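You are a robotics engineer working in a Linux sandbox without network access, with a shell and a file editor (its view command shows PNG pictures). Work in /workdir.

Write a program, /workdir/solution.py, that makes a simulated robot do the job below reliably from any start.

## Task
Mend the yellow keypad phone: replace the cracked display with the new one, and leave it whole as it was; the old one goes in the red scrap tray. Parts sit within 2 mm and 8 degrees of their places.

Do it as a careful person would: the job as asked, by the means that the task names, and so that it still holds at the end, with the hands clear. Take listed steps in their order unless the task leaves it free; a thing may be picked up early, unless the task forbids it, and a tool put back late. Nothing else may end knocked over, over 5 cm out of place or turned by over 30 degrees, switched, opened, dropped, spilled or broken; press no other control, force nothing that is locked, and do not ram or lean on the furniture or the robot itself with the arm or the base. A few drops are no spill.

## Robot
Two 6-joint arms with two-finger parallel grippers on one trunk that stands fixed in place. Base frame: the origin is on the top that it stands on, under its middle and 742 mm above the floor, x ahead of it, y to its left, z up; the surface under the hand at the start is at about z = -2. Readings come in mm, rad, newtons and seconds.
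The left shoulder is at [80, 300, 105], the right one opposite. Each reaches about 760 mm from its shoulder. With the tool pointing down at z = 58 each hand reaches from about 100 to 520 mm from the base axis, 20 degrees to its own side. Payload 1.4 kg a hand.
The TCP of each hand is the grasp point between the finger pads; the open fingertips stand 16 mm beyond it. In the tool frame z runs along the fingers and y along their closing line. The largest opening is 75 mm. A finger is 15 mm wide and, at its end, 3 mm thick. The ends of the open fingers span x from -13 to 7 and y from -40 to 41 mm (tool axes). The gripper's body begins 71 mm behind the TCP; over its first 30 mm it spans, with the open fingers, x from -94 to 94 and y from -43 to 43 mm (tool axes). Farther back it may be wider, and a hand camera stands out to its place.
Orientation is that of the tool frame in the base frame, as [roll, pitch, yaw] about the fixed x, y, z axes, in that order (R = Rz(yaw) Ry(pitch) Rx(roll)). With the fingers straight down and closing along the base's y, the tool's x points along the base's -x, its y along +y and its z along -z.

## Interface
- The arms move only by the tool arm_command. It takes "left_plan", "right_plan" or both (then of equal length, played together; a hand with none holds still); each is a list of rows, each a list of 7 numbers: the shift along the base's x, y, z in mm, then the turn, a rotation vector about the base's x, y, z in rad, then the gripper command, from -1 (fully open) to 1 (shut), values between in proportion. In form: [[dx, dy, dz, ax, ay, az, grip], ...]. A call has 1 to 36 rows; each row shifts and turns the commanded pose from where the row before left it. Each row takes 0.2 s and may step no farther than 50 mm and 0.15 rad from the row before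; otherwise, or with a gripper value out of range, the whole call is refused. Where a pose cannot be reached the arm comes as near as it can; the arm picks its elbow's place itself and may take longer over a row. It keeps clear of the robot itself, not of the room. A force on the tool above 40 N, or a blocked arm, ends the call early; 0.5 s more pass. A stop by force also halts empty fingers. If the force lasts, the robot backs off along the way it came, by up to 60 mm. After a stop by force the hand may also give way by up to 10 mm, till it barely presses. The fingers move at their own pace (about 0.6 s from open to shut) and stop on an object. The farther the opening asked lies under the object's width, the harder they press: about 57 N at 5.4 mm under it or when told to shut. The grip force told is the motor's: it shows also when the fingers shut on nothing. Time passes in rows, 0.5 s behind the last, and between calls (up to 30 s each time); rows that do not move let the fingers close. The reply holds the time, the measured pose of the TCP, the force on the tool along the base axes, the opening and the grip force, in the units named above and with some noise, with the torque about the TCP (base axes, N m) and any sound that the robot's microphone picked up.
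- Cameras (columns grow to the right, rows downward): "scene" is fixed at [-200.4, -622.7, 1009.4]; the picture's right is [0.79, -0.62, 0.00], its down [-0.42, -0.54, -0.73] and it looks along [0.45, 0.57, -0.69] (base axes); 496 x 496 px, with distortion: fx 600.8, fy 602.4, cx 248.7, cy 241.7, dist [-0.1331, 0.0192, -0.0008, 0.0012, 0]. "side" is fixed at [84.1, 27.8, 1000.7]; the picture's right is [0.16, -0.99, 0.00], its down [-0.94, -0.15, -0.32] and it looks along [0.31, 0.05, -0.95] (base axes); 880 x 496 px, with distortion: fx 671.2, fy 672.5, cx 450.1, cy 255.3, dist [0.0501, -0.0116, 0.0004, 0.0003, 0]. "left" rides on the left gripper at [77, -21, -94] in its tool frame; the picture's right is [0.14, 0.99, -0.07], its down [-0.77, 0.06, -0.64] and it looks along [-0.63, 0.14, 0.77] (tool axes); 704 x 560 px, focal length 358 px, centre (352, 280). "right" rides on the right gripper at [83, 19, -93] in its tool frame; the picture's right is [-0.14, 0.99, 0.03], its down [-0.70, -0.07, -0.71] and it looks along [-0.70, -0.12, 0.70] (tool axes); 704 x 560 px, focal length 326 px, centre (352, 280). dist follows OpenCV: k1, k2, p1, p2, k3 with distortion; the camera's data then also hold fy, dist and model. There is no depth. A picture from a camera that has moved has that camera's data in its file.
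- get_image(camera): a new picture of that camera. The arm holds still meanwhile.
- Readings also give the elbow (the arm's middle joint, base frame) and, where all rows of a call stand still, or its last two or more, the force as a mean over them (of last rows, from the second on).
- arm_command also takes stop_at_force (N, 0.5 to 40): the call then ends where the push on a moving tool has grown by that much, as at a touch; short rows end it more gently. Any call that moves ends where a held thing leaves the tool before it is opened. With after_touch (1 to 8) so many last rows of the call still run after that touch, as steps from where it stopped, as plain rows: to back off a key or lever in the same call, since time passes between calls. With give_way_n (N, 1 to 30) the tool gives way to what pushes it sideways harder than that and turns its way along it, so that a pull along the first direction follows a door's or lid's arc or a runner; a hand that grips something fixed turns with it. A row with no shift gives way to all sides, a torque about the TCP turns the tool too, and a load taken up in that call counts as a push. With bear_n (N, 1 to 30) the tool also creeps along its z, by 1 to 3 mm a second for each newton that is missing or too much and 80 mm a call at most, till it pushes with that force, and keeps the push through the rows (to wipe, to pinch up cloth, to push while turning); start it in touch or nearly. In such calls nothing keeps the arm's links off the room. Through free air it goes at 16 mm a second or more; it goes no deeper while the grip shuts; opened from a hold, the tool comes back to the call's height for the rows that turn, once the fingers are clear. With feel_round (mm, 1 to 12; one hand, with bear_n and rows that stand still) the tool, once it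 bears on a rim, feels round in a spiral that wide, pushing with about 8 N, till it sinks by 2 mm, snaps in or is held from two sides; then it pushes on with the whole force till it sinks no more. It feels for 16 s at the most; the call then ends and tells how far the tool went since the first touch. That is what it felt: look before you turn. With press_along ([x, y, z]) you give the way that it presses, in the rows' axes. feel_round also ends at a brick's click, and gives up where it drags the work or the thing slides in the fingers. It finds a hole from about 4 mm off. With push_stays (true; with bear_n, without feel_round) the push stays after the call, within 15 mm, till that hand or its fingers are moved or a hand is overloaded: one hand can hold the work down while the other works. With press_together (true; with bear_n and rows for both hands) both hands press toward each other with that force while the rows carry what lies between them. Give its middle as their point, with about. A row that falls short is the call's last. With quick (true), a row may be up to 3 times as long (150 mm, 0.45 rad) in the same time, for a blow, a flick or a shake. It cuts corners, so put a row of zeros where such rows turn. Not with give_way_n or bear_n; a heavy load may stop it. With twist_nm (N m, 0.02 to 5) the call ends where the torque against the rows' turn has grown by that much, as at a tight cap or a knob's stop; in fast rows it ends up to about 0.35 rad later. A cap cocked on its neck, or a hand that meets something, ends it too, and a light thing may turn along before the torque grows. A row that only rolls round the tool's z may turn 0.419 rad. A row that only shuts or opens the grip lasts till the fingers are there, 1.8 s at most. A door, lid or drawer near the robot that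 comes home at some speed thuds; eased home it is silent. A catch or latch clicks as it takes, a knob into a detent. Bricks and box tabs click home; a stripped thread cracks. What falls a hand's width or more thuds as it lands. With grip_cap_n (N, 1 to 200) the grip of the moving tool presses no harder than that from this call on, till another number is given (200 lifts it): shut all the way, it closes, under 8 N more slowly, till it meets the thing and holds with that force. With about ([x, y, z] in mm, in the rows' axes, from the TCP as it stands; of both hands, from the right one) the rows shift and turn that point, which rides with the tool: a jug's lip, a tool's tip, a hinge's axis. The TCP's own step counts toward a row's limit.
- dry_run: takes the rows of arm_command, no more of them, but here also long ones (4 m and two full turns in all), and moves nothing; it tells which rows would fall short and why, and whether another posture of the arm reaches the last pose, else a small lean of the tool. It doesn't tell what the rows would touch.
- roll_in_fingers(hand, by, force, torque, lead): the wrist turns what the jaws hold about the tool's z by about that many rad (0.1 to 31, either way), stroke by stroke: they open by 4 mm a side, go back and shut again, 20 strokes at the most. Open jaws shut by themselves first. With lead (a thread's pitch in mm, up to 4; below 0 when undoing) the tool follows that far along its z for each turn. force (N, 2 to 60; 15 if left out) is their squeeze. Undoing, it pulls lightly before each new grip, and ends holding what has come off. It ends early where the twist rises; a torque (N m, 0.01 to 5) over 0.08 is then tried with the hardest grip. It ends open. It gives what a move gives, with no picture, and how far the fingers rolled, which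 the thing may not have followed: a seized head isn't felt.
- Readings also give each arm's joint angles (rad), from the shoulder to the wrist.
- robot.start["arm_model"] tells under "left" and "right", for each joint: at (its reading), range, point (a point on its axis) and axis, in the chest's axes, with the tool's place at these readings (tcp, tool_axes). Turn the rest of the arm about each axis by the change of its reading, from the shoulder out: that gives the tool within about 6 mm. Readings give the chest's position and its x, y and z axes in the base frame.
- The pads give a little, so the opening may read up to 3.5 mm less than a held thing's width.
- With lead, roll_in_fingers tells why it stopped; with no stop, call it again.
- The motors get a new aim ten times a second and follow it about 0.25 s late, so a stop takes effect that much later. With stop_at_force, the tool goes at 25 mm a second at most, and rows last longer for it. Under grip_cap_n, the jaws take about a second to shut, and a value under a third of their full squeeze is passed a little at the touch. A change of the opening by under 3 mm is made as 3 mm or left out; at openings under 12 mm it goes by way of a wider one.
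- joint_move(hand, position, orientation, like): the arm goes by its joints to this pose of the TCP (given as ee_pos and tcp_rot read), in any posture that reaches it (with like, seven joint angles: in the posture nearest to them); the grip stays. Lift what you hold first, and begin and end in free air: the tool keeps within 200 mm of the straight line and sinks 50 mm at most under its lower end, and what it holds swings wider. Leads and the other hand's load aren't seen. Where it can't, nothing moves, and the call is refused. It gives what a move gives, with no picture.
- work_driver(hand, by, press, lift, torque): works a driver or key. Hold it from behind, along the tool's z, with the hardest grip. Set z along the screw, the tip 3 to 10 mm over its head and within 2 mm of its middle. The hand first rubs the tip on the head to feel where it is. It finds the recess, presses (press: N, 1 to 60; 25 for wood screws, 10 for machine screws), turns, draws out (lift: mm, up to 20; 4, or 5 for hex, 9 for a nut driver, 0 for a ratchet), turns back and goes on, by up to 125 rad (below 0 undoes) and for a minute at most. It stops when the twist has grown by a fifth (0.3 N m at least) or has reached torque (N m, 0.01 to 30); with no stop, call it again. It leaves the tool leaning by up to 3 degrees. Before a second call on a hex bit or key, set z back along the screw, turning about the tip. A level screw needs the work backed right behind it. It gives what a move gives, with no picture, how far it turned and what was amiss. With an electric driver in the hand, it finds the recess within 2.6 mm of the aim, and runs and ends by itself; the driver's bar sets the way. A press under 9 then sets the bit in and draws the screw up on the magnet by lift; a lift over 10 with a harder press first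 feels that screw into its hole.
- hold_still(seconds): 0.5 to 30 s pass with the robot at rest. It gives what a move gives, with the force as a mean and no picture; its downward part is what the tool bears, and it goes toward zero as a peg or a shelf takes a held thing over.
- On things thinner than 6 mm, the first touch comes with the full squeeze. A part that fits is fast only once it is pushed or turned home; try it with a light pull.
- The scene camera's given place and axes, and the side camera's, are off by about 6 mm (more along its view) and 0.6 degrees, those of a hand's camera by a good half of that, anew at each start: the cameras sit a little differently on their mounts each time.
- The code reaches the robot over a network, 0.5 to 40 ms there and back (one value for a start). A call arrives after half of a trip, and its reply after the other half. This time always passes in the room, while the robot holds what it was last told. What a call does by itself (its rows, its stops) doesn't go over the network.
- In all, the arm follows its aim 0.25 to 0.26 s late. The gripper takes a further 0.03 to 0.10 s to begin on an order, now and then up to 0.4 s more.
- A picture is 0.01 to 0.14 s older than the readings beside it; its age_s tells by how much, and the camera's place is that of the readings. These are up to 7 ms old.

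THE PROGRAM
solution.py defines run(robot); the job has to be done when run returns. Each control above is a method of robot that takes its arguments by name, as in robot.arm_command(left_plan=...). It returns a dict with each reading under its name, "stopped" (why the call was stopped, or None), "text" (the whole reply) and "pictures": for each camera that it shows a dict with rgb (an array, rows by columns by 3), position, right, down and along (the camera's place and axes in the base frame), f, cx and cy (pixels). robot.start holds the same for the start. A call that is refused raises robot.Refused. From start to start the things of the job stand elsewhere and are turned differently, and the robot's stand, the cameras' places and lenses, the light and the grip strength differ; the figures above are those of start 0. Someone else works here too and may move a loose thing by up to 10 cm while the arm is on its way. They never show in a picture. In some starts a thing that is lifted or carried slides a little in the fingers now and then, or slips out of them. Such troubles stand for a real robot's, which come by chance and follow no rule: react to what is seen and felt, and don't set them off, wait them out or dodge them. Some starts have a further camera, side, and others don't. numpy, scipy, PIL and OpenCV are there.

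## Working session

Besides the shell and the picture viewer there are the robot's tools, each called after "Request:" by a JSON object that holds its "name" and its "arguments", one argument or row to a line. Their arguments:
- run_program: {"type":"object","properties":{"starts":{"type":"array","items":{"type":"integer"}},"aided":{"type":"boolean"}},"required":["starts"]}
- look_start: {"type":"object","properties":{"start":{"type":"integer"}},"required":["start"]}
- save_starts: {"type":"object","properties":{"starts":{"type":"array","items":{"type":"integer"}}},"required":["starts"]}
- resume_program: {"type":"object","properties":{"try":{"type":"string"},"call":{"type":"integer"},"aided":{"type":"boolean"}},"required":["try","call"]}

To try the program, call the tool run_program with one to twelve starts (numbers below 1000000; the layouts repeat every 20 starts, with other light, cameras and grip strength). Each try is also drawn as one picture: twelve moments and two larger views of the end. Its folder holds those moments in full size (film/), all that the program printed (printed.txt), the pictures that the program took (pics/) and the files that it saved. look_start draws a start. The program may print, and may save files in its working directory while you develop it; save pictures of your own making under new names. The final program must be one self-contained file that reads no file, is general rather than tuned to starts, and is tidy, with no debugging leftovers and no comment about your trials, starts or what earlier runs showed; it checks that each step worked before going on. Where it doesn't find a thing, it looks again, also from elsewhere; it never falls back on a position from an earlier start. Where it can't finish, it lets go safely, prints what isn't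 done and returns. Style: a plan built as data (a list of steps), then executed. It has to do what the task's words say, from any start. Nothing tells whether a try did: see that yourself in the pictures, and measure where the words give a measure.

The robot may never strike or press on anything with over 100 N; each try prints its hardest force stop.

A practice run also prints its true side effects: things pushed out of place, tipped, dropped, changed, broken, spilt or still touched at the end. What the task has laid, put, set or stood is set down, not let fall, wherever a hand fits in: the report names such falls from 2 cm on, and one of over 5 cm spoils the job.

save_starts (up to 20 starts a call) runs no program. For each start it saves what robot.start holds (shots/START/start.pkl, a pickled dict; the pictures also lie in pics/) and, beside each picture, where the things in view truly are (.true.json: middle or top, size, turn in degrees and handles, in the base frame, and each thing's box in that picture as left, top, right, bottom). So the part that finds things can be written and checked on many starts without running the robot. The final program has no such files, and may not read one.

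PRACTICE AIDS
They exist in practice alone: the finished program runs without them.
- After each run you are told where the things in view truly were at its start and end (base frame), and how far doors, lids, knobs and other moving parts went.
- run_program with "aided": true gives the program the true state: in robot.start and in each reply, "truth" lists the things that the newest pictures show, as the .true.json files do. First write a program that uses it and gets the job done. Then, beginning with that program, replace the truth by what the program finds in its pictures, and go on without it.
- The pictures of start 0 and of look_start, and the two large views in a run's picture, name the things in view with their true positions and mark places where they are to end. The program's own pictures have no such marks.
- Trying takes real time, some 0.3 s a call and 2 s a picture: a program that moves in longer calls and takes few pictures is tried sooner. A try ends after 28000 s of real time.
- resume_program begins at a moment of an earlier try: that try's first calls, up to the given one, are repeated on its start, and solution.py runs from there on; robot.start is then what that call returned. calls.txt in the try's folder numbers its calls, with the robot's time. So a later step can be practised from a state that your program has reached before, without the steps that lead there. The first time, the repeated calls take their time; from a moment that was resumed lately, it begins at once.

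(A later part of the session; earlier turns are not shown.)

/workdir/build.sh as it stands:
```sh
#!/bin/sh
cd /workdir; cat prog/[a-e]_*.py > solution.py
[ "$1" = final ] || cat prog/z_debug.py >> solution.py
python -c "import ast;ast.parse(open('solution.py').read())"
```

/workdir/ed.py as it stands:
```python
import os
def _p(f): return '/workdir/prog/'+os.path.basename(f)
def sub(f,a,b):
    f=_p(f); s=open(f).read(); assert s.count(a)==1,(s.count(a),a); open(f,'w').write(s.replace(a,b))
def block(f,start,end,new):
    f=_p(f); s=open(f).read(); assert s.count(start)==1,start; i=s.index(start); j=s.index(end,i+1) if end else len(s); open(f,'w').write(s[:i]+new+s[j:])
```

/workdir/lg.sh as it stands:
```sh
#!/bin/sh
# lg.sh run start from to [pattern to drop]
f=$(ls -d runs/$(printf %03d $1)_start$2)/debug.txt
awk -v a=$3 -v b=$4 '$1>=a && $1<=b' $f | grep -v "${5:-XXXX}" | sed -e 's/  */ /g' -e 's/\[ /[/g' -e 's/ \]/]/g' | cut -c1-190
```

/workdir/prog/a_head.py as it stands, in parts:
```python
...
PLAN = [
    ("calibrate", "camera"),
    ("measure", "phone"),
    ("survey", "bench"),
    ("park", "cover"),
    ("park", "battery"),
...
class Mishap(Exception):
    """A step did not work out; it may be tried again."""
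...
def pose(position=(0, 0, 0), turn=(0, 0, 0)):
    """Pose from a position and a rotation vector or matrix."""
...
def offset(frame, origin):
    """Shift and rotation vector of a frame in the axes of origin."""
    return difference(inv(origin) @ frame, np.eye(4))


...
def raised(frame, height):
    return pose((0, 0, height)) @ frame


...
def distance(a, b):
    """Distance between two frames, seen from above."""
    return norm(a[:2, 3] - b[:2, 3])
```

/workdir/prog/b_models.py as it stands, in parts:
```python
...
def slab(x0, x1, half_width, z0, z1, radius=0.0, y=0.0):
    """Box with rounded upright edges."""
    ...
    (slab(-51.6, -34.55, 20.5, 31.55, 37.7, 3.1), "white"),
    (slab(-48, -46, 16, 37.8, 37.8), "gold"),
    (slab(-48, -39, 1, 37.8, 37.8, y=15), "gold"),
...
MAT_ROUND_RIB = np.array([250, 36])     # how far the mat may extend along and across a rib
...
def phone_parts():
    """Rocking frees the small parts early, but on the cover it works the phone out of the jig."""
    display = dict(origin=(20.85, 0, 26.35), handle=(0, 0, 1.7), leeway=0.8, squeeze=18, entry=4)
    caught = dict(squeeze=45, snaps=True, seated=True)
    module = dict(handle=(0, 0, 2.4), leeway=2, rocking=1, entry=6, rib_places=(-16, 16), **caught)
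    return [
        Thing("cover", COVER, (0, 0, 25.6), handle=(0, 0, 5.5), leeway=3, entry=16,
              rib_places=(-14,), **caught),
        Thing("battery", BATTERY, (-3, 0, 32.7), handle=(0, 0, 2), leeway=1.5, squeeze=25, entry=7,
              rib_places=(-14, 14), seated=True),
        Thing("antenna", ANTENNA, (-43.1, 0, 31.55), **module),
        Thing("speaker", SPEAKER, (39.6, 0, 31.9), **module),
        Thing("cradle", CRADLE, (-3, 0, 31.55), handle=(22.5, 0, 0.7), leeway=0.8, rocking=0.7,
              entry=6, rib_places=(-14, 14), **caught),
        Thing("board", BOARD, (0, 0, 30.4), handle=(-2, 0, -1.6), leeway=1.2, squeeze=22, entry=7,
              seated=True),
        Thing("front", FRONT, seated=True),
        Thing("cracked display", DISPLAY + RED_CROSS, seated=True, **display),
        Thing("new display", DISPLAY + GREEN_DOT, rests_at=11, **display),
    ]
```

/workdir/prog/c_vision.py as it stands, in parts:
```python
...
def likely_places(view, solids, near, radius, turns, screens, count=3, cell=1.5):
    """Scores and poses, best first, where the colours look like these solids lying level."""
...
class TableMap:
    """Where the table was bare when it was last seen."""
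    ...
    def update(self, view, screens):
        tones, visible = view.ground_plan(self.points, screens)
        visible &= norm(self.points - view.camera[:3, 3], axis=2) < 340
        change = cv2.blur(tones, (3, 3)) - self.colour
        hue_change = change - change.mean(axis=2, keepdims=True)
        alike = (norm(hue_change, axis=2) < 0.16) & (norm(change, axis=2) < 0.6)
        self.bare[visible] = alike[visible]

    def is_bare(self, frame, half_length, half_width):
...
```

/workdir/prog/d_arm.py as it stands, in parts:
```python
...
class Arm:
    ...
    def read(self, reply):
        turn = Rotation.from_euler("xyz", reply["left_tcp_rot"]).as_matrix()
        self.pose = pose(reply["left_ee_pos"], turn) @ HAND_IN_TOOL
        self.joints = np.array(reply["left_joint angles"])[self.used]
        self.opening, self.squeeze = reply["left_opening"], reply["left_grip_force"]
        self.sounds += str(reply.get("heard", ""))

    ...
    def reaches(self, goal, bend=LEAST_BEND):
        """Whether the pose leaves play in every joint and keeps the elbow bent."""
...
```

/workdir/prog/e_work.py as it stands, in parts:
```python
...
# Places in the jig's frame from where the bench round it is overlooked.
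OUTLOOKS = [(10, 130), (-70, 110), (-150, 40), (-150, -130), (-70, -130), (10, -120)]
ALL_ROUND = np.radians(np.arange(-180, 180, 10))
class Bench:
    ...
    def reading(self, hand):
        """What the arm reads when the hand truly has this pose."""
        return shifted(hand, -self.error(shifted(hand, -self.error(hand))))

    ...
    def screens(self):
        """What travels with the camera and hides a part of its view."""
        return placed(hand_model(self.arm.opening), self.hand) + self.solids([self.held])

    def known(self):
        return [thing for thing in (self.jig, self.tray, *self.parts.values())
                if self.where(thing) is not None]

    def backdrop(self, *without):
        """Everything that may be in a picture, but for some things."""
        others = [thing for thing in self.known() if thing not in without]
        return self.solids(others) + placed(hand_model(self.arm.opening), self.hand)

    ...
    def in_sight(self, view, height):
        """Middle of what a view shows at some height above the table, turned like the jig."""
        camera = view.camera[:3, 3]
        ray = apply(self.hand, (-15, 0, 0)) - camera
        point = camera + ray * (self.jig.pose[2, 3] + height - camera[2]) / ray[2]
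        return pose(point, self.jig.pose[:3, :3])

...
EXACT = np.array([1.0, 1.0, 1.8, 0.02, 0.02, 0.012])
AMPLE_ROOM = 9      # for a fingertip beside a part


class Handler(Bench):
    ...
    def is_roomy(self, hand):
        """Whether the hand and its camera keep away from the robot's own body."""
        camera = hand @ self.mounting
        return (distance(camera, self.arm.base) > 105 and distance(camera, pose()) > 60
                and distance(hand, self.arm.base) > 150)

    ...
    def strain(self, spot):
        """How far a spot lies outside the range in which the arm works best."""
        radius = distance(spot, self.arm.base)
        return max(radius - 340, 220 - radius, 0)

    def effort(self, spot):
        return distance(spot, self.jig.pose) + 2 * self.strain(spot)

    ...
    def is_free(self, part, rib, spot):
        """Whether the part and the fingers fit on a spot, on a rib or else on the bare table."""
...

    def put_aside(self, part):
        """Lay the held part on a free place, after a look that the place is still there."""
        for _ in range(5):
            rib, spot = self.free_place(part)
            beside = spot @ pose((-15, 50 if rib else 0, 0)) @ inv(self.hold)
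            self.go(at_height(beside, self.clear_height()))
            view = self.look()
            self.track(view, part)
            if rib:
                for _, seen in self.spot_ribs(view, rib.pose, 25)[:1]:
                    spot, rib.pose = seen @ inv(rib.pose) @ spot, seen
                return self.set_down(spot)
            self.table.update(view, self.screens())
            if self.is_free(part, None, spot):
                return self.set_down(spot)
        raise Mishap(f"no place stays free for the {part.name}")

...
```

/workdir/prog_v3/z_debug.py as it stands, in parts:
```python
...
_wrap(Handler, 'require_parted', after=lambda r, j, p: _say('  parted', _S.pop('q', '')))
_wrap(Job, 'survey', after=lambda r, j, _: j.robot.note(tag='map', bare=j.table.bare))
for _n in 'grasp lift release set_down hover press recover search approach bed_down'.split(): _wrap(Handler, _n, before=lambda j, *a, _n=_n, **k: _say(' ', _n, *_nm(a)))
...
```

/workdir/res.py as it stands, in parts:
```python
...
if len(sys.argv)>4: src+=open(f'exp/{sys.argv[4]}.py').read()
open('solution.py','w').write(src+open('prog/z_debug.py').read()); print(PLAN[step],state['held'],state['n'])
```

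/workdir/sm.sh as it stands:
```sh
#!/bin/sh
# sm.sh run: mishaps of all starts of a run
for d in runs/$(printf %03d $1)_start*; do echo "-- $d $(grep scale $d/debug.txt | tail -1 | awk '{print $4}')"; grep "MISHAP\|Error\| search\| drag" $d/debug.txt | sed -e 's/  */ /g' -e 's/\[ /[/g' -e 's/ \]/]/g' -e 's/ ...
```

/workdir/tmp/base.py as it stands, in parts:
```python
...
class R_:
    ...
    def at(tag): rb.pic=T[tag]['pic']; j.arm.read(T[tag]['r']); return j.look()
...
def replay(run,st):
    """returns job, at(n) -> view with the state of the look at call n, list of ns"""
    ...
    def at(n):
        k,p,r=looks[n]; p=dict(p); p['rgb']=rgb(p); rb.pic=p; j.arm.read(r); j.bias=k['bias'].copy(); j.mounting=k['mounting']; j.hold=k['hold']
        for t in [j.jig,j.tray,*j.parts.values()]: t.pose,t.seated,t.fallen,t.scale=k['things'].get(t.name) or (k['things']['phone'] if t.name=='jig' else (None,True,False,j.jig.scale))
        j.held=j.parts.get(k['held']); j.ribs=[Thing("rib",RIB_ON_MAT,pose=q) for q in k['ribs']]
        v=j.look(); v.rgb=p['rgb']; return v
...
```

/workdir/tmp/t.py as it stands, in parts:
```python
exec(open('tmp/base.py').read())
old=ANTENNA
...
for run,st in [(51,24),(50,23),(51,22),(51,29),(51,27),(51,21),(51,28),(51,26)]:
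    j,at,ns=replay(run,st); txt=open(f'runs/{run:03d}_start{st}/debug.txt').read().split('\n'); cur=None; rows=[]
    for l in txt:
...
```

```bash
cd /workdir && python - <<'E'
from ed import *
f='prog/b_models.py'
sub(f,'''    (slab(-48, -46, 16, 37.8, 37.8), "gold"),''','''    (slab(-51.61, -51.61, 17.5, 31.55, 37.6), "grey", 0.5),
    (slab(-48, -46, 16, 37.8, 37.8), "gold"),''')
f='prog/e_work.py'
block(f,'    def effort(self, spot):','    def put_aside(self, part):','''    def effort(self, part, spot):
        """How little a spot suits a part: far off, awkward for the arm, or over several ribs."""
        ribs = sum(np.all(np.abs((inv(spot) @ rib.pose)[:2, 3]) < part.extent[:2] + 20)
                   for rib in self.ribs)
        return distance(spot, self.jig.pose) + 2 * self.strain(spot) + 90 * ribs ** 2

    def usable(self, hand):
        return self.is_roomy(hand) and self.arm.reaches(self.reading(raised(hand, 25)))

    def board_rib(self):
        """The rib kept for the board, which is hard to take off the table again."""
        ribs = [rib for rib in self.ribs if self.usable(rib.pose)]
        if not ribs:
            raise Mishap("no rib of the parts mat was found in reach")
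        return min(ribs, key=lambda rib: self.effort(self.parts["board"], rib.pose))

    def free_place(self, part):
        """A rib (or None for the bare table) and the spot on it where the held part can lie.

        The mat and the way to it are kept free as long as there is room elsewhere.
        """
        kept = self.board_rib()
        if part.name == "board":
            return kept, kept.pose
        taken = [(inv(other.pose), other.extent[:2]) for other in self.known()
                 if other is not part and not other.seated]
        taken.append((inv(kept.pose), self.parts["board"].extent[:2]))
        mat = [(inv(rib.pose), MAT_ROUND_RIB) for rib in self.ribs]
        places = [(0, rib, rib.pose @ pose((x, 0, 0))) for rib in self.ribs for x in part.rib_places]
        places += [(80 if y < -10 else 0, None, self.jig.pose @ pose((x, y, 0)))
                   for x in range(-210, 31, 10) for y in range(-130, 181, 10)]
        free = []
        for detour, rib, spot in places:
            room = part.extent[:2] + ((6, 12) if rib else TABLE_MARGIN)
            if (all(np.any(np.abs((into @ spot)[:2, 3]) > room + extent)
                    for into, extent in (taken if rib else taken + mat))
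                    and (rib or self.table.is_bare(spot, *room))):
                free.append((detour + self.effort(part, spot), rib, spot))
        for _, rib, spot in sorted(free, key=lambda place: place[0]):
            if self.usable(spot @ inv(self.hold)):
                return rib, spot
        raise Mishap(f"there is no room for the {part.name}")

''')
sub(f,'''            if self.is_free(part, None, spot):''','''            if self.table.is_bare(spot, *part.extent[:2] + TABLE_MARGIN):''')
sub(f,'''AMPLE_ROOM = 9      # for a fingertip beside a part
''','''AMPLE_ROOM = 9              # for a fingertip beside a part
TABLE_MARGIN = (13, 19)     # before and beside a part that is laid on the table
''')
sub('prog/z_debug.py','bare=j.table.bare)','bare=j.table.bare.copy())')
E
cat > tmp/park.py <<'E'
exec(open('tmp/base.py').read())
for run,st in [(34,1),(34,12),(34,4),(34,9),(36,6),(37,13),(37,3),(37,5),(51,20),(51,22),(51,26),(51,27),(51,28),(51,29)]:
    d=f'runs/{run:03d}_start{st}'; j,at,ns=replay(run,st); T=open(d+'/debug.txt').read().split('\n')
    n1,n0=[int([l for l in T if s in l][0].split()[0]) for s in ('== survey','== park cover')]
    t=TableMap(at(n1),j.jig.pose)
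    for n in ns:
        if n1<n<=n0: v=at(n); t.update(v,j.screens())
    at([n for n in ns if n>n0][0]); j.table=t; out=[]; t0=time.time()
    for name in [n for v,n in PLAN if v=='park']+['new display','cracked display']:
        p=j.parts[name]; p.seated=False; j.held=p; j.hold=inv(p.grip)
        try: rib,spot=j.free_place(p); p.pose=spot; out.append(('R' if rib else '')+'%d,%d'%tuple(np.round(offset(spot,j.jig.pose)[:2])))
        except Mishap: out.append('NONE'); p.seated=True
        j.held=None
    print(st,'R%3.0f'%distance(j.jig.pose,j.arm.base),len(j.ribs),*out,'%.0fs'%(time.time()-t0))
E
timeout 400 python - < tmp/park.py
```

```text
1 R311 5 -10,110 -120,-10 -100,60 0,180 -60,180 R-83,-130 -180,-10 -150,-70 0s
12 R375 4 -30,100 -120,10 -110,70 -170,0 0,170 R-120,-168 -70,160 -130,130 0s
4 R325 5 -60,110 -130,0 -10,180 -50,180 -160,60 R-87,-97 -100,170 -200,0 0s
9 R181 5 R-127,-195 R-123,-132 R-18,-202 R-49,-200 -130,-50 R-29,-136 R55,-205 NONE 0s
6 R216 4 R-151,-207 -140,-10 30,100 R-69,-215 R-139,-139 R-39,-148 NONE NONE 0s
13 R270 5 -50,100 -20,160 -110,-10 -150,-10 R-114,-202 R-100,-133 -200,-60 R-183,-207 0s
3 R387 4 -30,100 -130,70 -110,0 0,170 -60,170 R-116,-127 -130,130 R-126,-188 0s
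5 R324 5 -20,100 -120,-10 -100,70 0,170 -60,170 R-27,-108 R-106,-109 R-107,-175 0s
20 R301 5 -50,110 -20,170 -110,-10 -80,180 R-116,-140 R-29,-145 -130,180 -160,-10 0s
22 R349 5 -60,110 -120,0 -20,180 -60,180 -190,-10 R-98,-123 -110,170 -150,60 0s
26 R215 4 R-150,-207 -140,-10 30,110 R-67,-215 R-138,-140 R-44,-150 NONE NONE 0s
27 R305 4 -50,120 -130,-10 -110,50 -150,50 R5,-119 R-90,-125 R-87,-185 R-4,-180 0s
28 R206 5 -150,-10 R-104,-108 20,100 R-40,-177 R-111,-168 R-16,-119 R61,-191 NONE 0s
29 R181 5 R-127,-196 R-125,-132 R-19,-203 R-51,-201 -130,-50 R-32,-139 R54,-207 NONE 0s
```

```bash
cd /workdir && python - <<'E'
from ed import *
sub('prog/e_work.py','(-70, -130), (10, -120)]','(-70, -130), (10, -120), (0, -190)]')
sub('prog/b_models.py','handle=(0, 0, 2), leeway=1.5, squeeze=25','handle=(0, 0, 2.3), leeway=1.7, squeeze=25')
E
cat > tmp/t.py <<'E'
exec(open('tmp/base.py').read())
for run,st in [(51,24),(50,23),(51,22),(51,29),(51,27),(51,21),(51,28),(51,26),(37,5)]:
    j,at,ns=replay(run,st); out=[]
    for l in [l for l in open(f'runs/{run:03d}_start{st}/debug.txt') if 'spot scrap' in l][:9]:
        v=at(int(l.split()[0])); t=j.tray
        pl=likely_places(v,t.solids,j.in_sight(v,4),170,np.radians(np.arange(-45,45,9)),j.backdrop(t),1,4); out.append('%.2f(%d,%d)'%(pl[0][0],*offset(pl[0][1],j.jig.pose)[:2]))
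    print(st,*out)
E
timeout 300 python - < tmp/t.py
```

```text
24 0.82(67,172) 0.77(72,174) 0.32(16,160) 0.22(-103,-154) 0.22(82,-202) 0.18(87,-233) 0.80(71,166) 0.81(70,168)
23 0.75(100,115) 0.64(107,120) 0.30(47,115) 0.22(-53,-247) 0.28(9,-232) 0.26(56,108) 0.78(98,117) 0.75(98,118)
22 0.78(72,162) 0.72(76,168) 0.43(20,168) 0.23(-96,-233) 0.23(30,-249) 0.14(76,-130) 0.81(72,161) 0.82(74,159)
29 0.83(96,172) 0.84(96,173) 0.36(-176,49) 0.30(-167,33) 0.26(43,-245) 0.23(78,-236) 0.83(94,171) 0.85(94,172)
27 0.68(83,164) 0.60(93,169) 0.24(25,143) 0.26(-57,-253) 0.24(37,-243) 0.18(101,-234) 0.74(80,162) 0.72(83,163) 0.70(80,162)
21 0.69(110,148) 0.61(110,149) 0.21(47,121) 0.21(-47,-235) 0.23(45,-236) 0.26(96,-239) 0.77(109,145) 0.76(110,146)
28 0.61(99,168) 0.69(95,172) 0.37(-169,94) 0.29(-19,-249) 0.29(53,-248) 0.17(138,-243)
26 0.75(116,152) 0.83(109,145) 0.44(-167,109) 0.25(-116,-244) 0.29(66,-243) 0.29(66,-239)
5 0.72(101,176) 0.64(107,179) 0.27(43,141) 0.16(-62,-77) 0.17(75,-116) 0.14(77,-113) 0.78(95,172) 0.76(96,177)
```

```bash
cd /workdir && ./build.sh
```

```text
(no output)
```

Request:
{"name": "run_program", "arguments": {
  "starts": [21,26,28,30,31,34,35]
}}

```text
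start 21: the program ran to its end; ended at 936 s after 498 calls; force stops 0; side effects: none; picture: runs/053_start21/film.png
truly, at the start (base frame, mm): new display middle [338.0, -2.0, 11.0], turned -84.0 degrees; keypad phone front middle [314.0, 113.0, 26.0], turned -95.0 degrees; yellow phone cover middle [314.0, 113.0, 30.0], turned -95.0 degrees; red scrap tray top [433.0, 250.0, 2.0], turned -82.0 degrees; phone earpiece middle [387.0, -313.0, 11.0], turned -95.0 degrees; front camera middle [391.0, -266.0, 11.0], turned -95.0 degrees; red scrap tray middle [433.0, 250.0, 8.0], turned -82.0 degrees; rear camera middle [382.0, -359.0, 11.0], turned -95.0 degrees; headphone jack middle [395.0, -222.0, 11.0], turned -95.0 degrees; large shield middle [335.0, -265.0, 10.0], turned -95.0 degrees; small main board middle [328.0, -336.0, 10.0], turned -95.0 degrees; small shield middle [340.0, -215.0, 10.0], turned -95.0 degrees; sim reader middle [274.0, -257.0, 11.0], turned -95.0 degrees; blue parts mat middle [282.0, -280.0, 3.0], turned -95.0 degrees; memory card reader middle [279.0, -211.0, 11.0], turned -95.0 degrees; vibration motor middle [223.0, -253.0, 11.0], turned -95.0 degrees
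truly, at the end (base frame, mm): new display middle [334.0, 111.0, 25.0], turned -96.0 degrees; keypad phone front middle [314.0, 113.0, 26.0], turned -95.0 degrees; yellow phone cover middle [314.0, 113.0, 30.0], turned -95.0 degrees; cracked display middle [437.0, 252.0, 4.0], turned -78.0 degrees; red scrap tray top [433.0, 250.0, 2.0], turned -82.0 degrees; phone earpiece middle [387.0, -313.0, 11.0], turned -95.0 degrees; front camera middle [391.0, -266.0, 11.0], turned -95.0 degrees; rear camera middle [382.0, -359.0, 11.0], turned -95.0 degrees; headphone jack middle [395.0, -222.0, 11.0], turned -95.0 degrees; large shield middle [335.0, -265.0, 10.0], turned -95.0 degrees; small main board middle [328.0, -336.0, 10.0], turned -95.0 degrees; small shield middle [340.0, -215.0, 10.0], turned -95.0 degrees; sim reader middle [274.0, -257.0, 11.0], turned -95.0 degrees; blue parts mat middle [282.0, -280.0, 3.0], turned -95.0 degrees; memory card reader middle [279.0, -211.0, 11.0], turned -95.0 degrees; grey parts mat middle [239.0, -41.0, 3.0], turned -84.0 degrees
mount board: the board is not in its seat
The phone is mended and the cracked display lies in the tray.

start 26: the program ran to its end; ended at 2756 s after 1085 calls; force stops 0; side effects: none; picture: runs/053_start26/film.png
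truly, at the start (base frame, mm): new display middle [341.0, 32.0, 9.0], turned -82.0 degrees; keypad phone front middle [228.0, 170.0, 25.0], turned -76.0 degrees; yellow phone cover middle [228.0, 170.0, 30.0], turned -76.0 degrees; red scrap tray top [297.0, 329.0, -1.0], turned -81.0 degrees; red scrap tray middle [297.0, 329.0, 5.0], turned -81.0 degrees; small main board middle [390.0, -250.0, 8.0], turned -76.0 degrees; rear camera middle [451.0, -254.0, 9.0], turned -76.0 degrees; phone earpiece middle [440.0, -208.0, 8.0], turned -76.0 degrees; large shield middle [373.0, -181.0, 8.0], turned -76.0 degrees; blue parts mat middle [326.0, -213.0, 1.0], turned -76.0 degrees; small phone frame middle [277.0, -279.0, 9.0], turned -76.0 degrees; leaflet middle [477.0, 281.0, 123.0], turned -79.0 degrees; front camera middle [429.0, -163.0, 9.0], turned -76.0 degrees; sim reader middle [311.0, -193.0, 8.0], turned -76.0 degrees; vibration motor middle [259.0, -206.0, 8.0], turned -76.0 degrees; small shield middle [361.0, -131.0, 8.0], turned -76.0 degrees
truly, at the end (base frame, mm): new display middle [249.0, 175.0, 25.0], turned -77.0 degrees; long circuit board middle [228.0, 170.0, 28.0], turned -76.0 degrees; blue phone battery middle [106.0, 129.0, -2.0], turned -77.0 degrees; keypad phone front middle [228.0, 170.0, 25.0], turned -76.0 degrees; speaker module middle [269.0, 180.0, 32.0], turned -77.0 degrees; antenna module middle [46.0, 146.0, -2.0], turned -77.0 degrees; battery cradle middle [225.0, 169.0, 31.0], turned -76.0 degrees; yellow phone cover middle [222.0, -50.0, 10.0], turned -82.0 degrees; cracked display middle [299.0, 331.0, 1.0], turned -76.0 degrees; red scrap tray top [297.0, 329.0, -1.0], turned -81.0 degrees; small main board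 middle [390.0, -250.0, 8.0], turned -76.0 degrees; rear camera middle [451.0, -254.0, 9.0], turned -76.0 degrees; phone earpiece middle [440.0, -208.0, 8.0], turned -76.0 degrees; large shield middle [373.0, -181.0, 8.0], turned -76.0 degrees; blue parts mat middle [326.0, -213.0, 1.0], turned -76.0 degrees; small phone frame middle [277.0, -279.0, 9.0], turned -76.0 degrees
park board: the arm stopped (stopped in row 14 (left hand): the held thing left the tool; the commanded pose is now the measured one)
snap_on antenna: the fingers do not come to rest beside the antenna
snap_on antenna: the hand does not come to rest over the antenna
snap_on antenna: the hand does not come to rest over the antenna
snap_on antenna: the hand does not come to rest over the antenna
snap_on antenna: the hand does not come to rest over the antenna
snap_on antenna: the hand does not come to rest over the antenna
snap_on antenna: the hand does not come to rest over the antenna
snap_on antenna: the hand does not come to rest over the antenna
snap_on antenna: the hand does not come to rest over the antenna
snap_on antenna: the hand does not come to rest over the antenna
Not done: snap_on antenna, mount battery, snap_on cover

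start 28: the program ran to its end; ended at 942 s after 501 calls; force stops 0; side effects: none; picture: runs/053_start28/film.png
truly, at the start (base frame, mm): new display middle [352.0, 80.0, 4.0], turned -83.0 degrees; yellow phone cover middle [236.0, 191.0, 21.0], turned -76.0 degrees; red scrap tray top [287.0, 374.0, -5.0], turned -72.0 degrees; leaflet middle [484.0, 299.0, 118.0], turned -78.0 degrees; small main board middle [405.0, -224.0, 3.0], turned -76.0 degrees; rear camera middle [471.0, -226.0, 4.0], turned -76.0 degrees; small phone frame middle [281.0, -257.0, 3.0], turned -76.0 degrees; phone earpiece middle [461.0, -182.0, 3.0], turned -76.0 degrees; blue parts mat middle [336.0, -191.0, -4.0], turned -76.0 degrees; large shield middle [389.0, -158.0, 3.0], turned -76.0 degrees; sim reader middle [321.0, -173.0, 3.0], turned -76.0 degrees; front camera middle [450.0, -139.0, 3.0], turned -76.0 degrees; vibration motor middle [264.0, -188.0, 3.0], turned -76.0 degrees; small shield middle [377.0, -111.0, 3.0], turned -76.0 degrees; memory card reader middle [310.0, -130.0, 3.0], turned -76.0 degrees; red scrap tray middle [287.0, 374.0, 1.0], turned -72.0 degrees
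truly, at the end (base frame, mm): new display middle [255.0, 195.0, 17.0], turned -76.0 degrees; keypad phone front middle [236.0, 191.0, 17.0], turned -76.0 degrees; yellow phone cover middle [236.0, 191.0, 21.0], turned -76.0 degrees; cracked display middle [289.0, 377.0, -4.0], turned -67.0 degrees; red scrap tray top [287.0, 374.0, -5.0], turned -72.0 degrees; small main board middle [405.0, -224.0, 3.0], turned -76.0 degrees; rear camera middle [471.0, -226.0, 4.0], turned -76.0 degrees; small phone frame middle [281.0, -257.0, 3.0], turned -76.0 degrees; phone earpiece middle [461.0, -182.0, 3.0], turned -76.0 degrees; blue parts mat middle [336.0, -191.0, -4.0], turned -76.0 degrees; grey parts mat middle [267.0, 42.0, -4.0], turned -83.0 degrees; large shield middle [389.0, -158.0, 3.0], turned -76.0 degrees; sim reader middle [321.0, -173.0, 3.0], turned -76.0 degrees; front camera middle [450.0, -139.0, 3.0], turned -76.0 degrees; vibration motor middle [264.0, -188.0, 3.0], turned -76.0 degrees; small shield middle [377.0, -111.0, 3.0], turned -76.0 degrees
mount battery: the battery is not in its seat
The phone is mended and the cracked display lies in the tray.

start 30: the program ran to its end; ended at 1494 s after 686 calls; force stops 0; side effects: none; picture: runs/053_start30/film.png
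truly, at the start (base frame, mm): new display middle [371.0, -52.0, 12.0], turned -88.0 degrees; keypad phone front middle [311.0, 95.0, 29.0], turned -91.0 degrees; yellow phone cover middle [311.0, 95.0, 34.0], turned -91.0 degrees; red scrap tray top [407.0, 255.0, 2.0], turned -97.0 degrees; front camera middle [428.0, -280.0, 13.0], turned -91.0 degrees; large shield middle [365.0, -283.0, 12.0], turned -91.0 degrees; red scrap tray middle [407.0, 255.0, 9.0], turned -97.0 degrees; phone earpiece middle [427.0, -323.0, 12.0], turned -91.0 degrees; headphone jack middle [429.0, -239.0, 13.0], turned -91.0 degrees; small shield middle [366.0, -236.0, 12.0], turned -91.0 degrees; small main board middle [364.0, -348.0, 12.0], turned -91.0 degrees; rear camera middle [426.0, -366.0, 13.0], turned -91.0 degrees; sim reader middle [297.0, -279.0, 12.0], turned -91.0 degrees; blue parts mat middle [307.0, -300.0, 4.0], turned -91.0 degrees; memory card reader middle [298.0, -236.0, 12.0], turned -91.0 degrees; vibration motor middle [239.0, -278.0, 12.0], turned -91.0 degrees
truly, at the end (base frame, mm): new display middle [333.0, 95.0, 29.0], turned -91.0 degrees; keypad phone front middle [311.0, 95.0, 29.0], turned -91.0 degrees; yellow phone cover middle [311.0, 95.0, 34.0], turned -91.0 degrees; cracked display middle [412.0, 254.0, 4.0], turned -101.0 degrees; red scrap tray top [407.0, 255.0, 2.0], turned -97.0 degrees; front camera middle [428.0, -280.0, 13.0], turned -91.0 degrees; large shield middle [365.0, -283.0, 12.0], turned -91.0 degrees; phone earpiece middle [427.0, -323.0, 12.0], turned -91.0 degrees; headphone jack middle [429.0, -239.0, 13.0], turned -91.0 degrees; small shield middle [366.0, -236.0, 12.0], turned -91.0 degrees; small main board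 middle [364.0, -348.0, 12.0], turned -91.0 degrees; rear camera middle [426.0, -366.0, 13.0], turned -91.0 degrees; sim reader middle [297.0, -279.0, 12.0], turned -91.0 degrees; blue parts mat middle [307.0, -300.0, 4.0], turned -91.0 degrees; memory card reader middle [298.0, -236.0, 12.0], turned -91.0 degrees; vibration motor middle [239.0, -278.0, 12.0], turned -91.0 degrees
lay_in new display: the arm stopped (stopped in row 26 (left hand): the arm was blocked (forearm on something outside); the commanded pose is now the measured one)
lay_in new display: the fingers do not come to rest beside the new display
The phone is mended and the cracked display lies in the tray.

start 31: the program ran to its end; ended at 465 s after 272 calls; force stops 0; side effects: none; picture: runs/053_start31/film.png
truly, at the start (base frame, mm): new display middle [460.0, 1.0, 5.0], turned -98.0 degrees; keypad phone front middle [364.0, 123.0, 21.0], turned -95.0 degrees; yellow phone cover middle [364.0, 123.0, 26.0], turned -95.0 degrees; red scrap tray top [441.0, 217.0, -4.0], turned -99.0 degrees; large shield middle [392.0, -255.0, 3.0], turned -95.0 degrees; small main board middle [386.0, -328.0, 3.0], turned -95.0 degrees; phone earpiece middle [451.0, -304.0, 3.0], turned -95.0 degrees; front camera middle [455.0, -256.0, 4.0], turned -95.0 degrees; rear camera middle [447.0, -352.0, 4.0], turned -95.0 degrees; red scrap tray middle [441.0, 217.0, 2.0], turned -99.0 degrees; sim reader middle [324.0, -247.0, 3.0], turned -95.0 degrees; blue parts mat middle [333.0, -271.0, -3.0], turned -95.0 degrees; small shield middle [397.0, -203.0, 3.0], turned -95.0 degrees; headphone jack middle [460.0, -211.0, 4.0], turned -95.0 degrees; memory card reader middle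 [329.0, -199.0, 3.0], turned -95.0 degrees; vibration motor middle [267.0, -241.0, 4.0], turned -95.0 degrees
truly, at the end (base frame, mm): new display middle [460.0, 1.0, 5.0], turned -98.0 degrees; long circuit board middle [363.0, 123.0, 23.0], turned -95.0 degrees; blue phone battery middle [371.0, 17.0, 5.0], turned -98.0 degrees; keypad phone front middle [364.0, 123.0, 21.0], turned -95.0 degrees; speaker module middle [358.0, -48.0, 6.0], turned -98.0 degrees; antenna module middle [325.0, -43.0, 6.0], turned -98.0 degrees; battery cradle middle [353.0, 132.0, 26.0], turned -97.0 degrees; yellow phone cover middle [259.0, -35.0, 3.0], turned -98.0 degrees; red scrap tray top [441.0, 217.0, -4.0], turned -99.0 degrees; large shield middle [392.0, -255.0, 3.0], turned -95.0 degrees; small main board middle [386.0, -328.0, 3.0], turned -95.0 degrees; phone earpiece middle [451.0, -304.0, 3.0], turned -95.0 degrees; front camera middle [455.0, -256.0, 4.0], turned -95.0 degrees; rear camera middle [447.0, -352.0, 4.0], turned -95.0 degrees; sim reader middle [324.0, -247.0, 3.0], turned -95.0 degrees; blue parts mat middle [333.0, -271.0, -3.0], turned -95.0 degrees
park cradle: there is no room for the cradle
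park cradle: there is no room for the cradle
park cradle: there is no room for the cradle
park cradle: there is no room for the cradle
park cradle: there is no room for the cradle
park cradle: there is no room for the cradle
park cradle: there is no room for the cradle
park cradle: there is no room for the cradle
park cradle: there is no room for the cradle
park cradle: there is no room for the cradle
Not done: park cradle, park board, scrap cracked display, lay_in new display, mount board, snap_on cradle, snap_on speaker, snap_on antenna, mount battery, snap_on cover

start 34: the program ran to its end; ended at 1189 s after 608 calls; force stops 0; side effects: none; picture: runs/053_start34/film.png
truly, at the start (base frame, mm): new display middle [423.0, -89.0, 11.0], turned -95.0 degrees; yellow phone cover middle [375.0, 73.0, 29.0], turned -96.0 degrees; red scrap tray top [490.0, 190.0, 1.0], turned -108.0 degrees; large shield middle [395.0, -306.0, 10.0], turned -96.0 degrees; small shield middle [401.0, -255.0, 10.0], turned -96.0 degrees; front camera middle [458.0, -309.0, 11.0], turned -96.0 degrees; headphone jack middle [463.0, -264.0, 11.0], turned -96.0 degrees; sim reader middle [328.0, -296.0, 10.0], turned -96.0 degrees; memory card reader middle [333.0, -249.0, 10.0], turned -96.0 degrees; phone earpiece middle [453.0, -356.0, 11.0], turned -96.0 degrees; small main board middle [388.0, -377.0, 10.0], turned -96.0 degrees; blue parts mat middle [336.0, -320.0, 3.0], turned -96.0 degrees; rear camera middle [448.0, -403.0, 11.0], turned -96.0 degrees; vibration motor middle [271.0, -290.0, 11.0], turned -96.0 degrees; red scrap tray middle [490.0, 190.0, 8.0], turned -108.0 degrees; small phone frame middle [263.0, -365.0, 11.0], turned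 -96.0 degrees
truly, at the end (base frame, mm): new display middle [395.0, 71.0, 24.0], turned -96.0 degrees; keypad phone front middle [375.0, 73.0, 25.0], turned -96.0 degrees; yellow phone cover middle [375.0, 73.0, 29.0], turned -96.0 degrees; cracked display middle [493.0, 185.0, 3.0], turned -115.0 degrees; red scrap tray top [490.0, 190.0, 1.0], turned -108.0 degrees; large shield middle [395.0, -306.0, 10.0], turned -96.0 degrees; small shield middle [401.0, -255.0, 10.0], turned -96.0 degrees; front camera middle [458.0, -309.0, 11.0], turned -96.0 degrees; headphone jack middle [463.0, -264.0, 11.0], turned -96.0 degrees; sim reader middle [328.0, -296.0, 10.0], turned -96.0 degrees; memory card reader middle [333.0, -249.0, 10.0], turned -96.0 degrees; phone earpiece middle [453.0, -356.0, 11.0], turned -96.0 degrees; small main board middle [388.0, -377.0, 10.0], turned -96.0 degrees; blue parts mat middle [336.0, -320.0, 3.0], turned -96.0 degrees; rear camera middle [448.0, -403.0, 11.0], turned -96.0 degrees; vibration motor middle [271.0, -290.0, 11.0], turned -96.0 degrees
park speaker: the phone has come out of the jig
The phone is mended and the cracked display lies in the tray.

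start 35: the program ran to its end; ended at 1140 s after 562 calls; force stops 0; side effects: none; picture: runs/053_start35/film.png
truly, at the start (base frame, mm): new display middle [345.0, 62.0, 7.0], turned -100.0 degrees; keypad phone front middle [349.0, 185.0, 25.0], turned -84.0 degrees; yellow phone cover middle [349.0, 185.0, 30.0], turned -84.0 degrees; red scrap tray top [440.0, 342.0, -2.0], turned -91.0 degrees; red scrap tray middle [440.0, 342.0, 5.0], turned -91.0 degrees; small phone frame middle [334.0, -264.0, 7.0], turned -84.0 degrees; small main board middle [461.0, -248.0, 6.0], turned -84.0 degrees; blue parts mat middle [397.0, -207.0, 0.0], turned -84.0 degrees; sim reader middle [384.0, -188.0, 7.0], turned -84.0 degrees; vibration motor middle [326.0, -194.0, 7.0], turned -84.0 degrees; large shield middle [453.0, -182.0, 6.0], turned -84.0 degrees; rear camera middle [526.0, -258.0, 8.0], turned -84.0 degrees; phone earpiece middle [521.0, -215.0, 7.0], turned -84.0 degrees; memory card reader middle [380.0, -144.0, 7.0], turned -84.0 degrees; small shield middle [448.0, -134.0, 6.0], turned -84.0 degrees; front camera middle [516.0, -171.0, 7.0], turned -84.0 degrees
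truly, at the end (base frame, mm): new display middle [351.0, 108.0, 1.0], turned 94.0 degrees; key mat middle [323.0, 182.0, 24.0], turned -84.0 degrees; long circuit board middle [316.0, 105.0, 1.0], turned -90.0 degrees; blue phone battery middle [207.0, 188.0, -3.0], turned -84.0 degrees; keypad phone front middle [349.0, 185.0, 25.0], turned -84.0 degrees; speaker module middle [214.0, 89.0, 8.0], turned -99.0 degrees; antenna module middle [227.0, 260.0, -2.0], turned -84.0 degrees; battery cradle middle [232.0, 22.0, 7.0], turned -99.0 degrees; yellow phone cover middle [273.0, 332.0, 2.0], turned -81.0 degrees; cracked display middle [447.0, 343.0, 0.0], turned -93.0 degrees; red scrap tray top [440.0, 342.0, -2.0], turned -91.0 degrees; grey parts mat middle [242.0, 50.0, 0.0], turned -100.0 degrees; small phone frame middle [334.0, -264.0, 7.0], turned -84.0 degrees; small main board middle [461.0, -248.0, 6.0], turned -84.0 degrees; blue parts mat middle [397.0, -207.0, 0.0], turned -84.0 degrees; sim reader middle [384.0, -188.0, 7.0], turned -84.0 degrees
lay_in new display: the new display is not where it was
lay_in new display: the new display is not where it was
lay_in new display: the new display was not found
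lay_in new display: the new display was not found
lay_in new display: the new display was not found
lay_in new display: the new display was not found
lay_in new display: the new display was not found
lay_in new display: the new display was not found
lay_in new display: the new display was not found
lay_in new display: the new display was not found
Not done: lay_in new display, mount board, snap_on cradle, snap_on speaker, snap_on antenna, mount battery, snap_on cover
```

```bash
cd /workdir && ./sm.sh 53 6
```

```text
-- runs/053_start21 0.9478
331 623  the board is not in its seat 
-- runs/053_start26 1.0544
286 540  the arm stopped the held thing left the tool
533 1106  the fingers do not come to rest beside the antenna 
594 1289  the hand does not come to rest over the antenna 
655 1471  the hand does not come to rest over the antenna 
716 1654  the hand does not come to rest over the antenna 
777 1836  the hand does not come to rest over the antenna 
-- runs/053_start28 0.9196
456 856  the battery is not in its seat 
-- runs/053_start30 1.063
285 546  the arm stopped the arm was blocked (forearm on something outside)
412 886  the fingers do not come to rest beside the new display 
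-- runs/053_start31 1.0143
224 395  there is no room for the cradle 
228 399  there is no room for the cradle 
232 403  there is no room for the cradle 
236 407  there is no room for the cradle 
240 411  there is no room for the cradle 
244 415  there is no room for the cradle 
-- runs/053_start34 0.9489
195 350  the phone has come out of the jig [0.92, 0.95, 0.04, 0.88]
-- runs/053_start35 1.0615
301 558  the new display is not where it was [0.29, 0.29, 0.3, 0.28]
322 618  the new display is not where it was [0.22, 0.33, 0.23, 0.31]
328 630 search new display
351 684  the new display was not found 
358 696 search new display
381 750  the new display was not found 
```

```bash
cd /workdir && for s in 26 31 35 30; do echo "-- $s"; grep "place \|ribs \[(" runs/053_start$s/debug.txt | head -18 | sed -e 's/  */ /g' -e 's/\.0,/,/g' -e 's/, /,/g' | cut -c1-150; done; ./lg.sh 53 35 283 330 "settle" | cut -c1-130
```

```text
-- 26
 39 62 ribs [(0.59,214,1,7),(0.48,134,24,7)]
 41 67 ribs [(0.77,127,-9,7),(0.69,210,2,7),(0.66,136,-76,7),(0.58,220,-65,7)]
 43 72 ribs [(0.81,133,-7,7),(0.75,212,2,7),(0.57,221,-65,7)]
 45 75 ribs [(0.71,218,5,7),(0.54,318,-50,7)]
 47 78 ribs [(0.8,216,6,7),(0.63,227,-60,7),(0.63,318,-48,7)]
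 87 128 place rib [ -59. -213.]
 89 132 ribs [(0.55,220,-65,7)]
133 234 place table [-140. -10.]
174 308 place table [-200. 20.]
218 391 place rib [-154. -207.]
220 396 ribs [(0.56,133,-77,7)]
262 482 place rib [-138. -140.]
264 486 ribs [(0.65,127,-10,7)]
304 568 place rib [ -41. -148.]
306 571 ribs [(0.62,214,4,7)]
-- 31
 40 65 ribs [(0.8,279,26,-8),(0.76,270,-40,-8),(0.61,354,17,-8),(0.58,345,-48,-8)]
 42 70 ribs [(0.82,277,25,-8),(0.73,345,-51,-8),(0.69,353,14,-8),(0.68,268,-40,-8),(0.52,418,-60,-8)]
 44 75 ribs [(0.8,276,26,-8),(0.7,353,16,-8),(0.56,345,-50,-8),(0.49,268,-39,-8)]
 46 78 ribs [(0.76,279,25,-8),(0.7,270,-40,-8),(0.69,356,16,-8),(0.68,347,-49,-8),(0.56,422,-59,-8)]
 79 118 place rib [ -92. -168.]
 81 122 ribs [(0.61,271,-40,-8)]
103 173 place rib [ 13. -107.]
105 175 ribs [(0.6,355,16,-8)]
143 242 place rib [ -19. -173.]
145 246 ribs [(0.53,339,-50,-8)]
180 311 place rib [ 7. -174.]
-- 35
 37 57 ribs [(0.61,230,82,-8)]
 39 64 ribs [(0.82,147,93,-8),(0.73,310,3,-8),(0.7,218,18,-8),(0.64,227,81,-8),(0.5,352,-3,-8)]
 41 67 ribs [(0.8,229,78,-8),(0.61,310,1,-8)]
 43 70 ribs [(0.54,333,-2,-11),(0.48,309,91,-8)]
 45 72 ribs [(0.61,311,2,-8),(0.52,231,77,-8)]
 84 123 place table [-20. 120.]
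108 175 place table [-140. 20.]
144 239 place table [-110. 80.]
147 244 place table [-110. 90.]
182 309 place rib [-145. -85.]
184 314 ribs [(0.57,226,82,-8)]
226 390 place rib [-135. -150.]
228 394 ribs [(0.57,214,18,-8)]
251 447 place rib [-49. -85.]
-- 30
 38 62 ribs [(0.67,181,-73,2),(0.6,183,-136,2),(0.57,261,-71,2)]
 40 67 ribs [(0.7,181,-72,2),(0.61,260,-69,2),(0.56,262,-130,2),(0.5,199,-133,2)]
 42 72 ribs [(0.56,260,-67,2)]
 44 74 ribs [(0.64,183,-70,-1),(0.59,263,-67,2),(0.52,265,-130,2)]
 76 115 place table [-40. 110.]
101 171 place table [-130. 0.]
138 238 place table [-180. -0.]
172 303 place table [-130. 70.]
207 370 place table [-130. -70.]
229 415 place rib [-127. -159.]
231 419 ribs [(0.54,182,-75,2)]
283 538 place table [-180. 60.]
288 550 place table [-180. 60.]
290 552 place rib [-124. -223.]
292 556 ribs [(0.55,184,-138,2)]
344 695 place rib [-123. -225.]
347 698 ribs [(0.54,183,-137,2)]
283 515 see [0.95] hand-part [-0.02 2.22 12.94 -0.36 -0.92 0.26]
283 515 approach scrap tray
284 516 travel [445. 343. 47.] 1 [1.09 0.32 3.01 0.24 -0.75 -0.08]
285 516 spot scrap tray 0.74 0 [115. 148.98 4. 0. 0. -9.]
286 516 see [0.95] hand-part [0.22 0.68 51.44 0.27 -0.75 0.16]
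286 516 == lay_in new display
286 516 hover new display
286 516 grasp new display
287 517 grip 48.2 48.5
287 517 approach new display
288 523 travel [347. 60. 47.] 1 [-1.58 -0.3 2.14 -0.25 0.19 -0.05]
290 524 travel [342. 58. 22.] 1 [-1.64 1.44 1.2 0.07 0.44 -0.1]
292 529 see [1.0] hand-part [-0.15 2.9 13.77 -0.32 0.01 0.13]
301 558 LOST new display [0.29, 0.29, 0.3, 0.28]
301 558 !! MISHAP the new display is not where it was [0.29, 0.29, 0.3, 0.28]
301 558 recover
303 561 grip 56.5 56.4
304 564 == lay_in new display
304 564 hover new display
304 564 grasp new display
305 565 grip 48.2 48.5
305 565 approach new display
306 567 travel [341. 57. 47.] 1 [1.51 -1.54 2.93 -0.41 -0.61 -0.1]
307 567 LOST new display [0.34, 0.63, 0.34, 0.62]
307 567 spot new display 0.88 0.88 [-18.05 -118.22 12.84 -29.23 6.34 -7.5]
308 572 travel [344. 63. 24.] 31 [0.9 0.56 2.98 -0.16 -0.23 0.05]
310 577 see [0.22, 0.8] hand-part [0.06 -1.9 6.19 11.87 1.71 3.6]
313 589 see [0.12, 0.78, 0.16, 0.78] hand-part [1.28 -2.12 10.11 1.16 0.12 -0.64]
322 618 LOST new display [0.22, 0.33, 0.23, 0.31]
322 618 !! MISHAP the new display is not where it was [0.22, 0.33, 0.23, 0.31]
322 618 recover
324 621 grip 56.3 56.0
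325 625 == lay_in new display
325 625 hover new display
325 625 grasp new display
326 626 grip 48.2 48.3
326 626 approach new display
327 630 travel [343. 67. 47.] 1 [-2.67 1.3 -17.15 2.45 0.46 -1.56]
328 630 LOST new display [0.08, 0.16, 0.41, 0.48]
328 630 spot new display 0.0 0.48 
328 630 search new display
329 634 travel [341. 68. 47.] 2 [-2.25 0. -16.8 2.42 0.61 -1.5]
330 636 travel [294. 60. 90.] 1 [-2.11 0.77 -12.86 2.05 0.28 -1.67]
```

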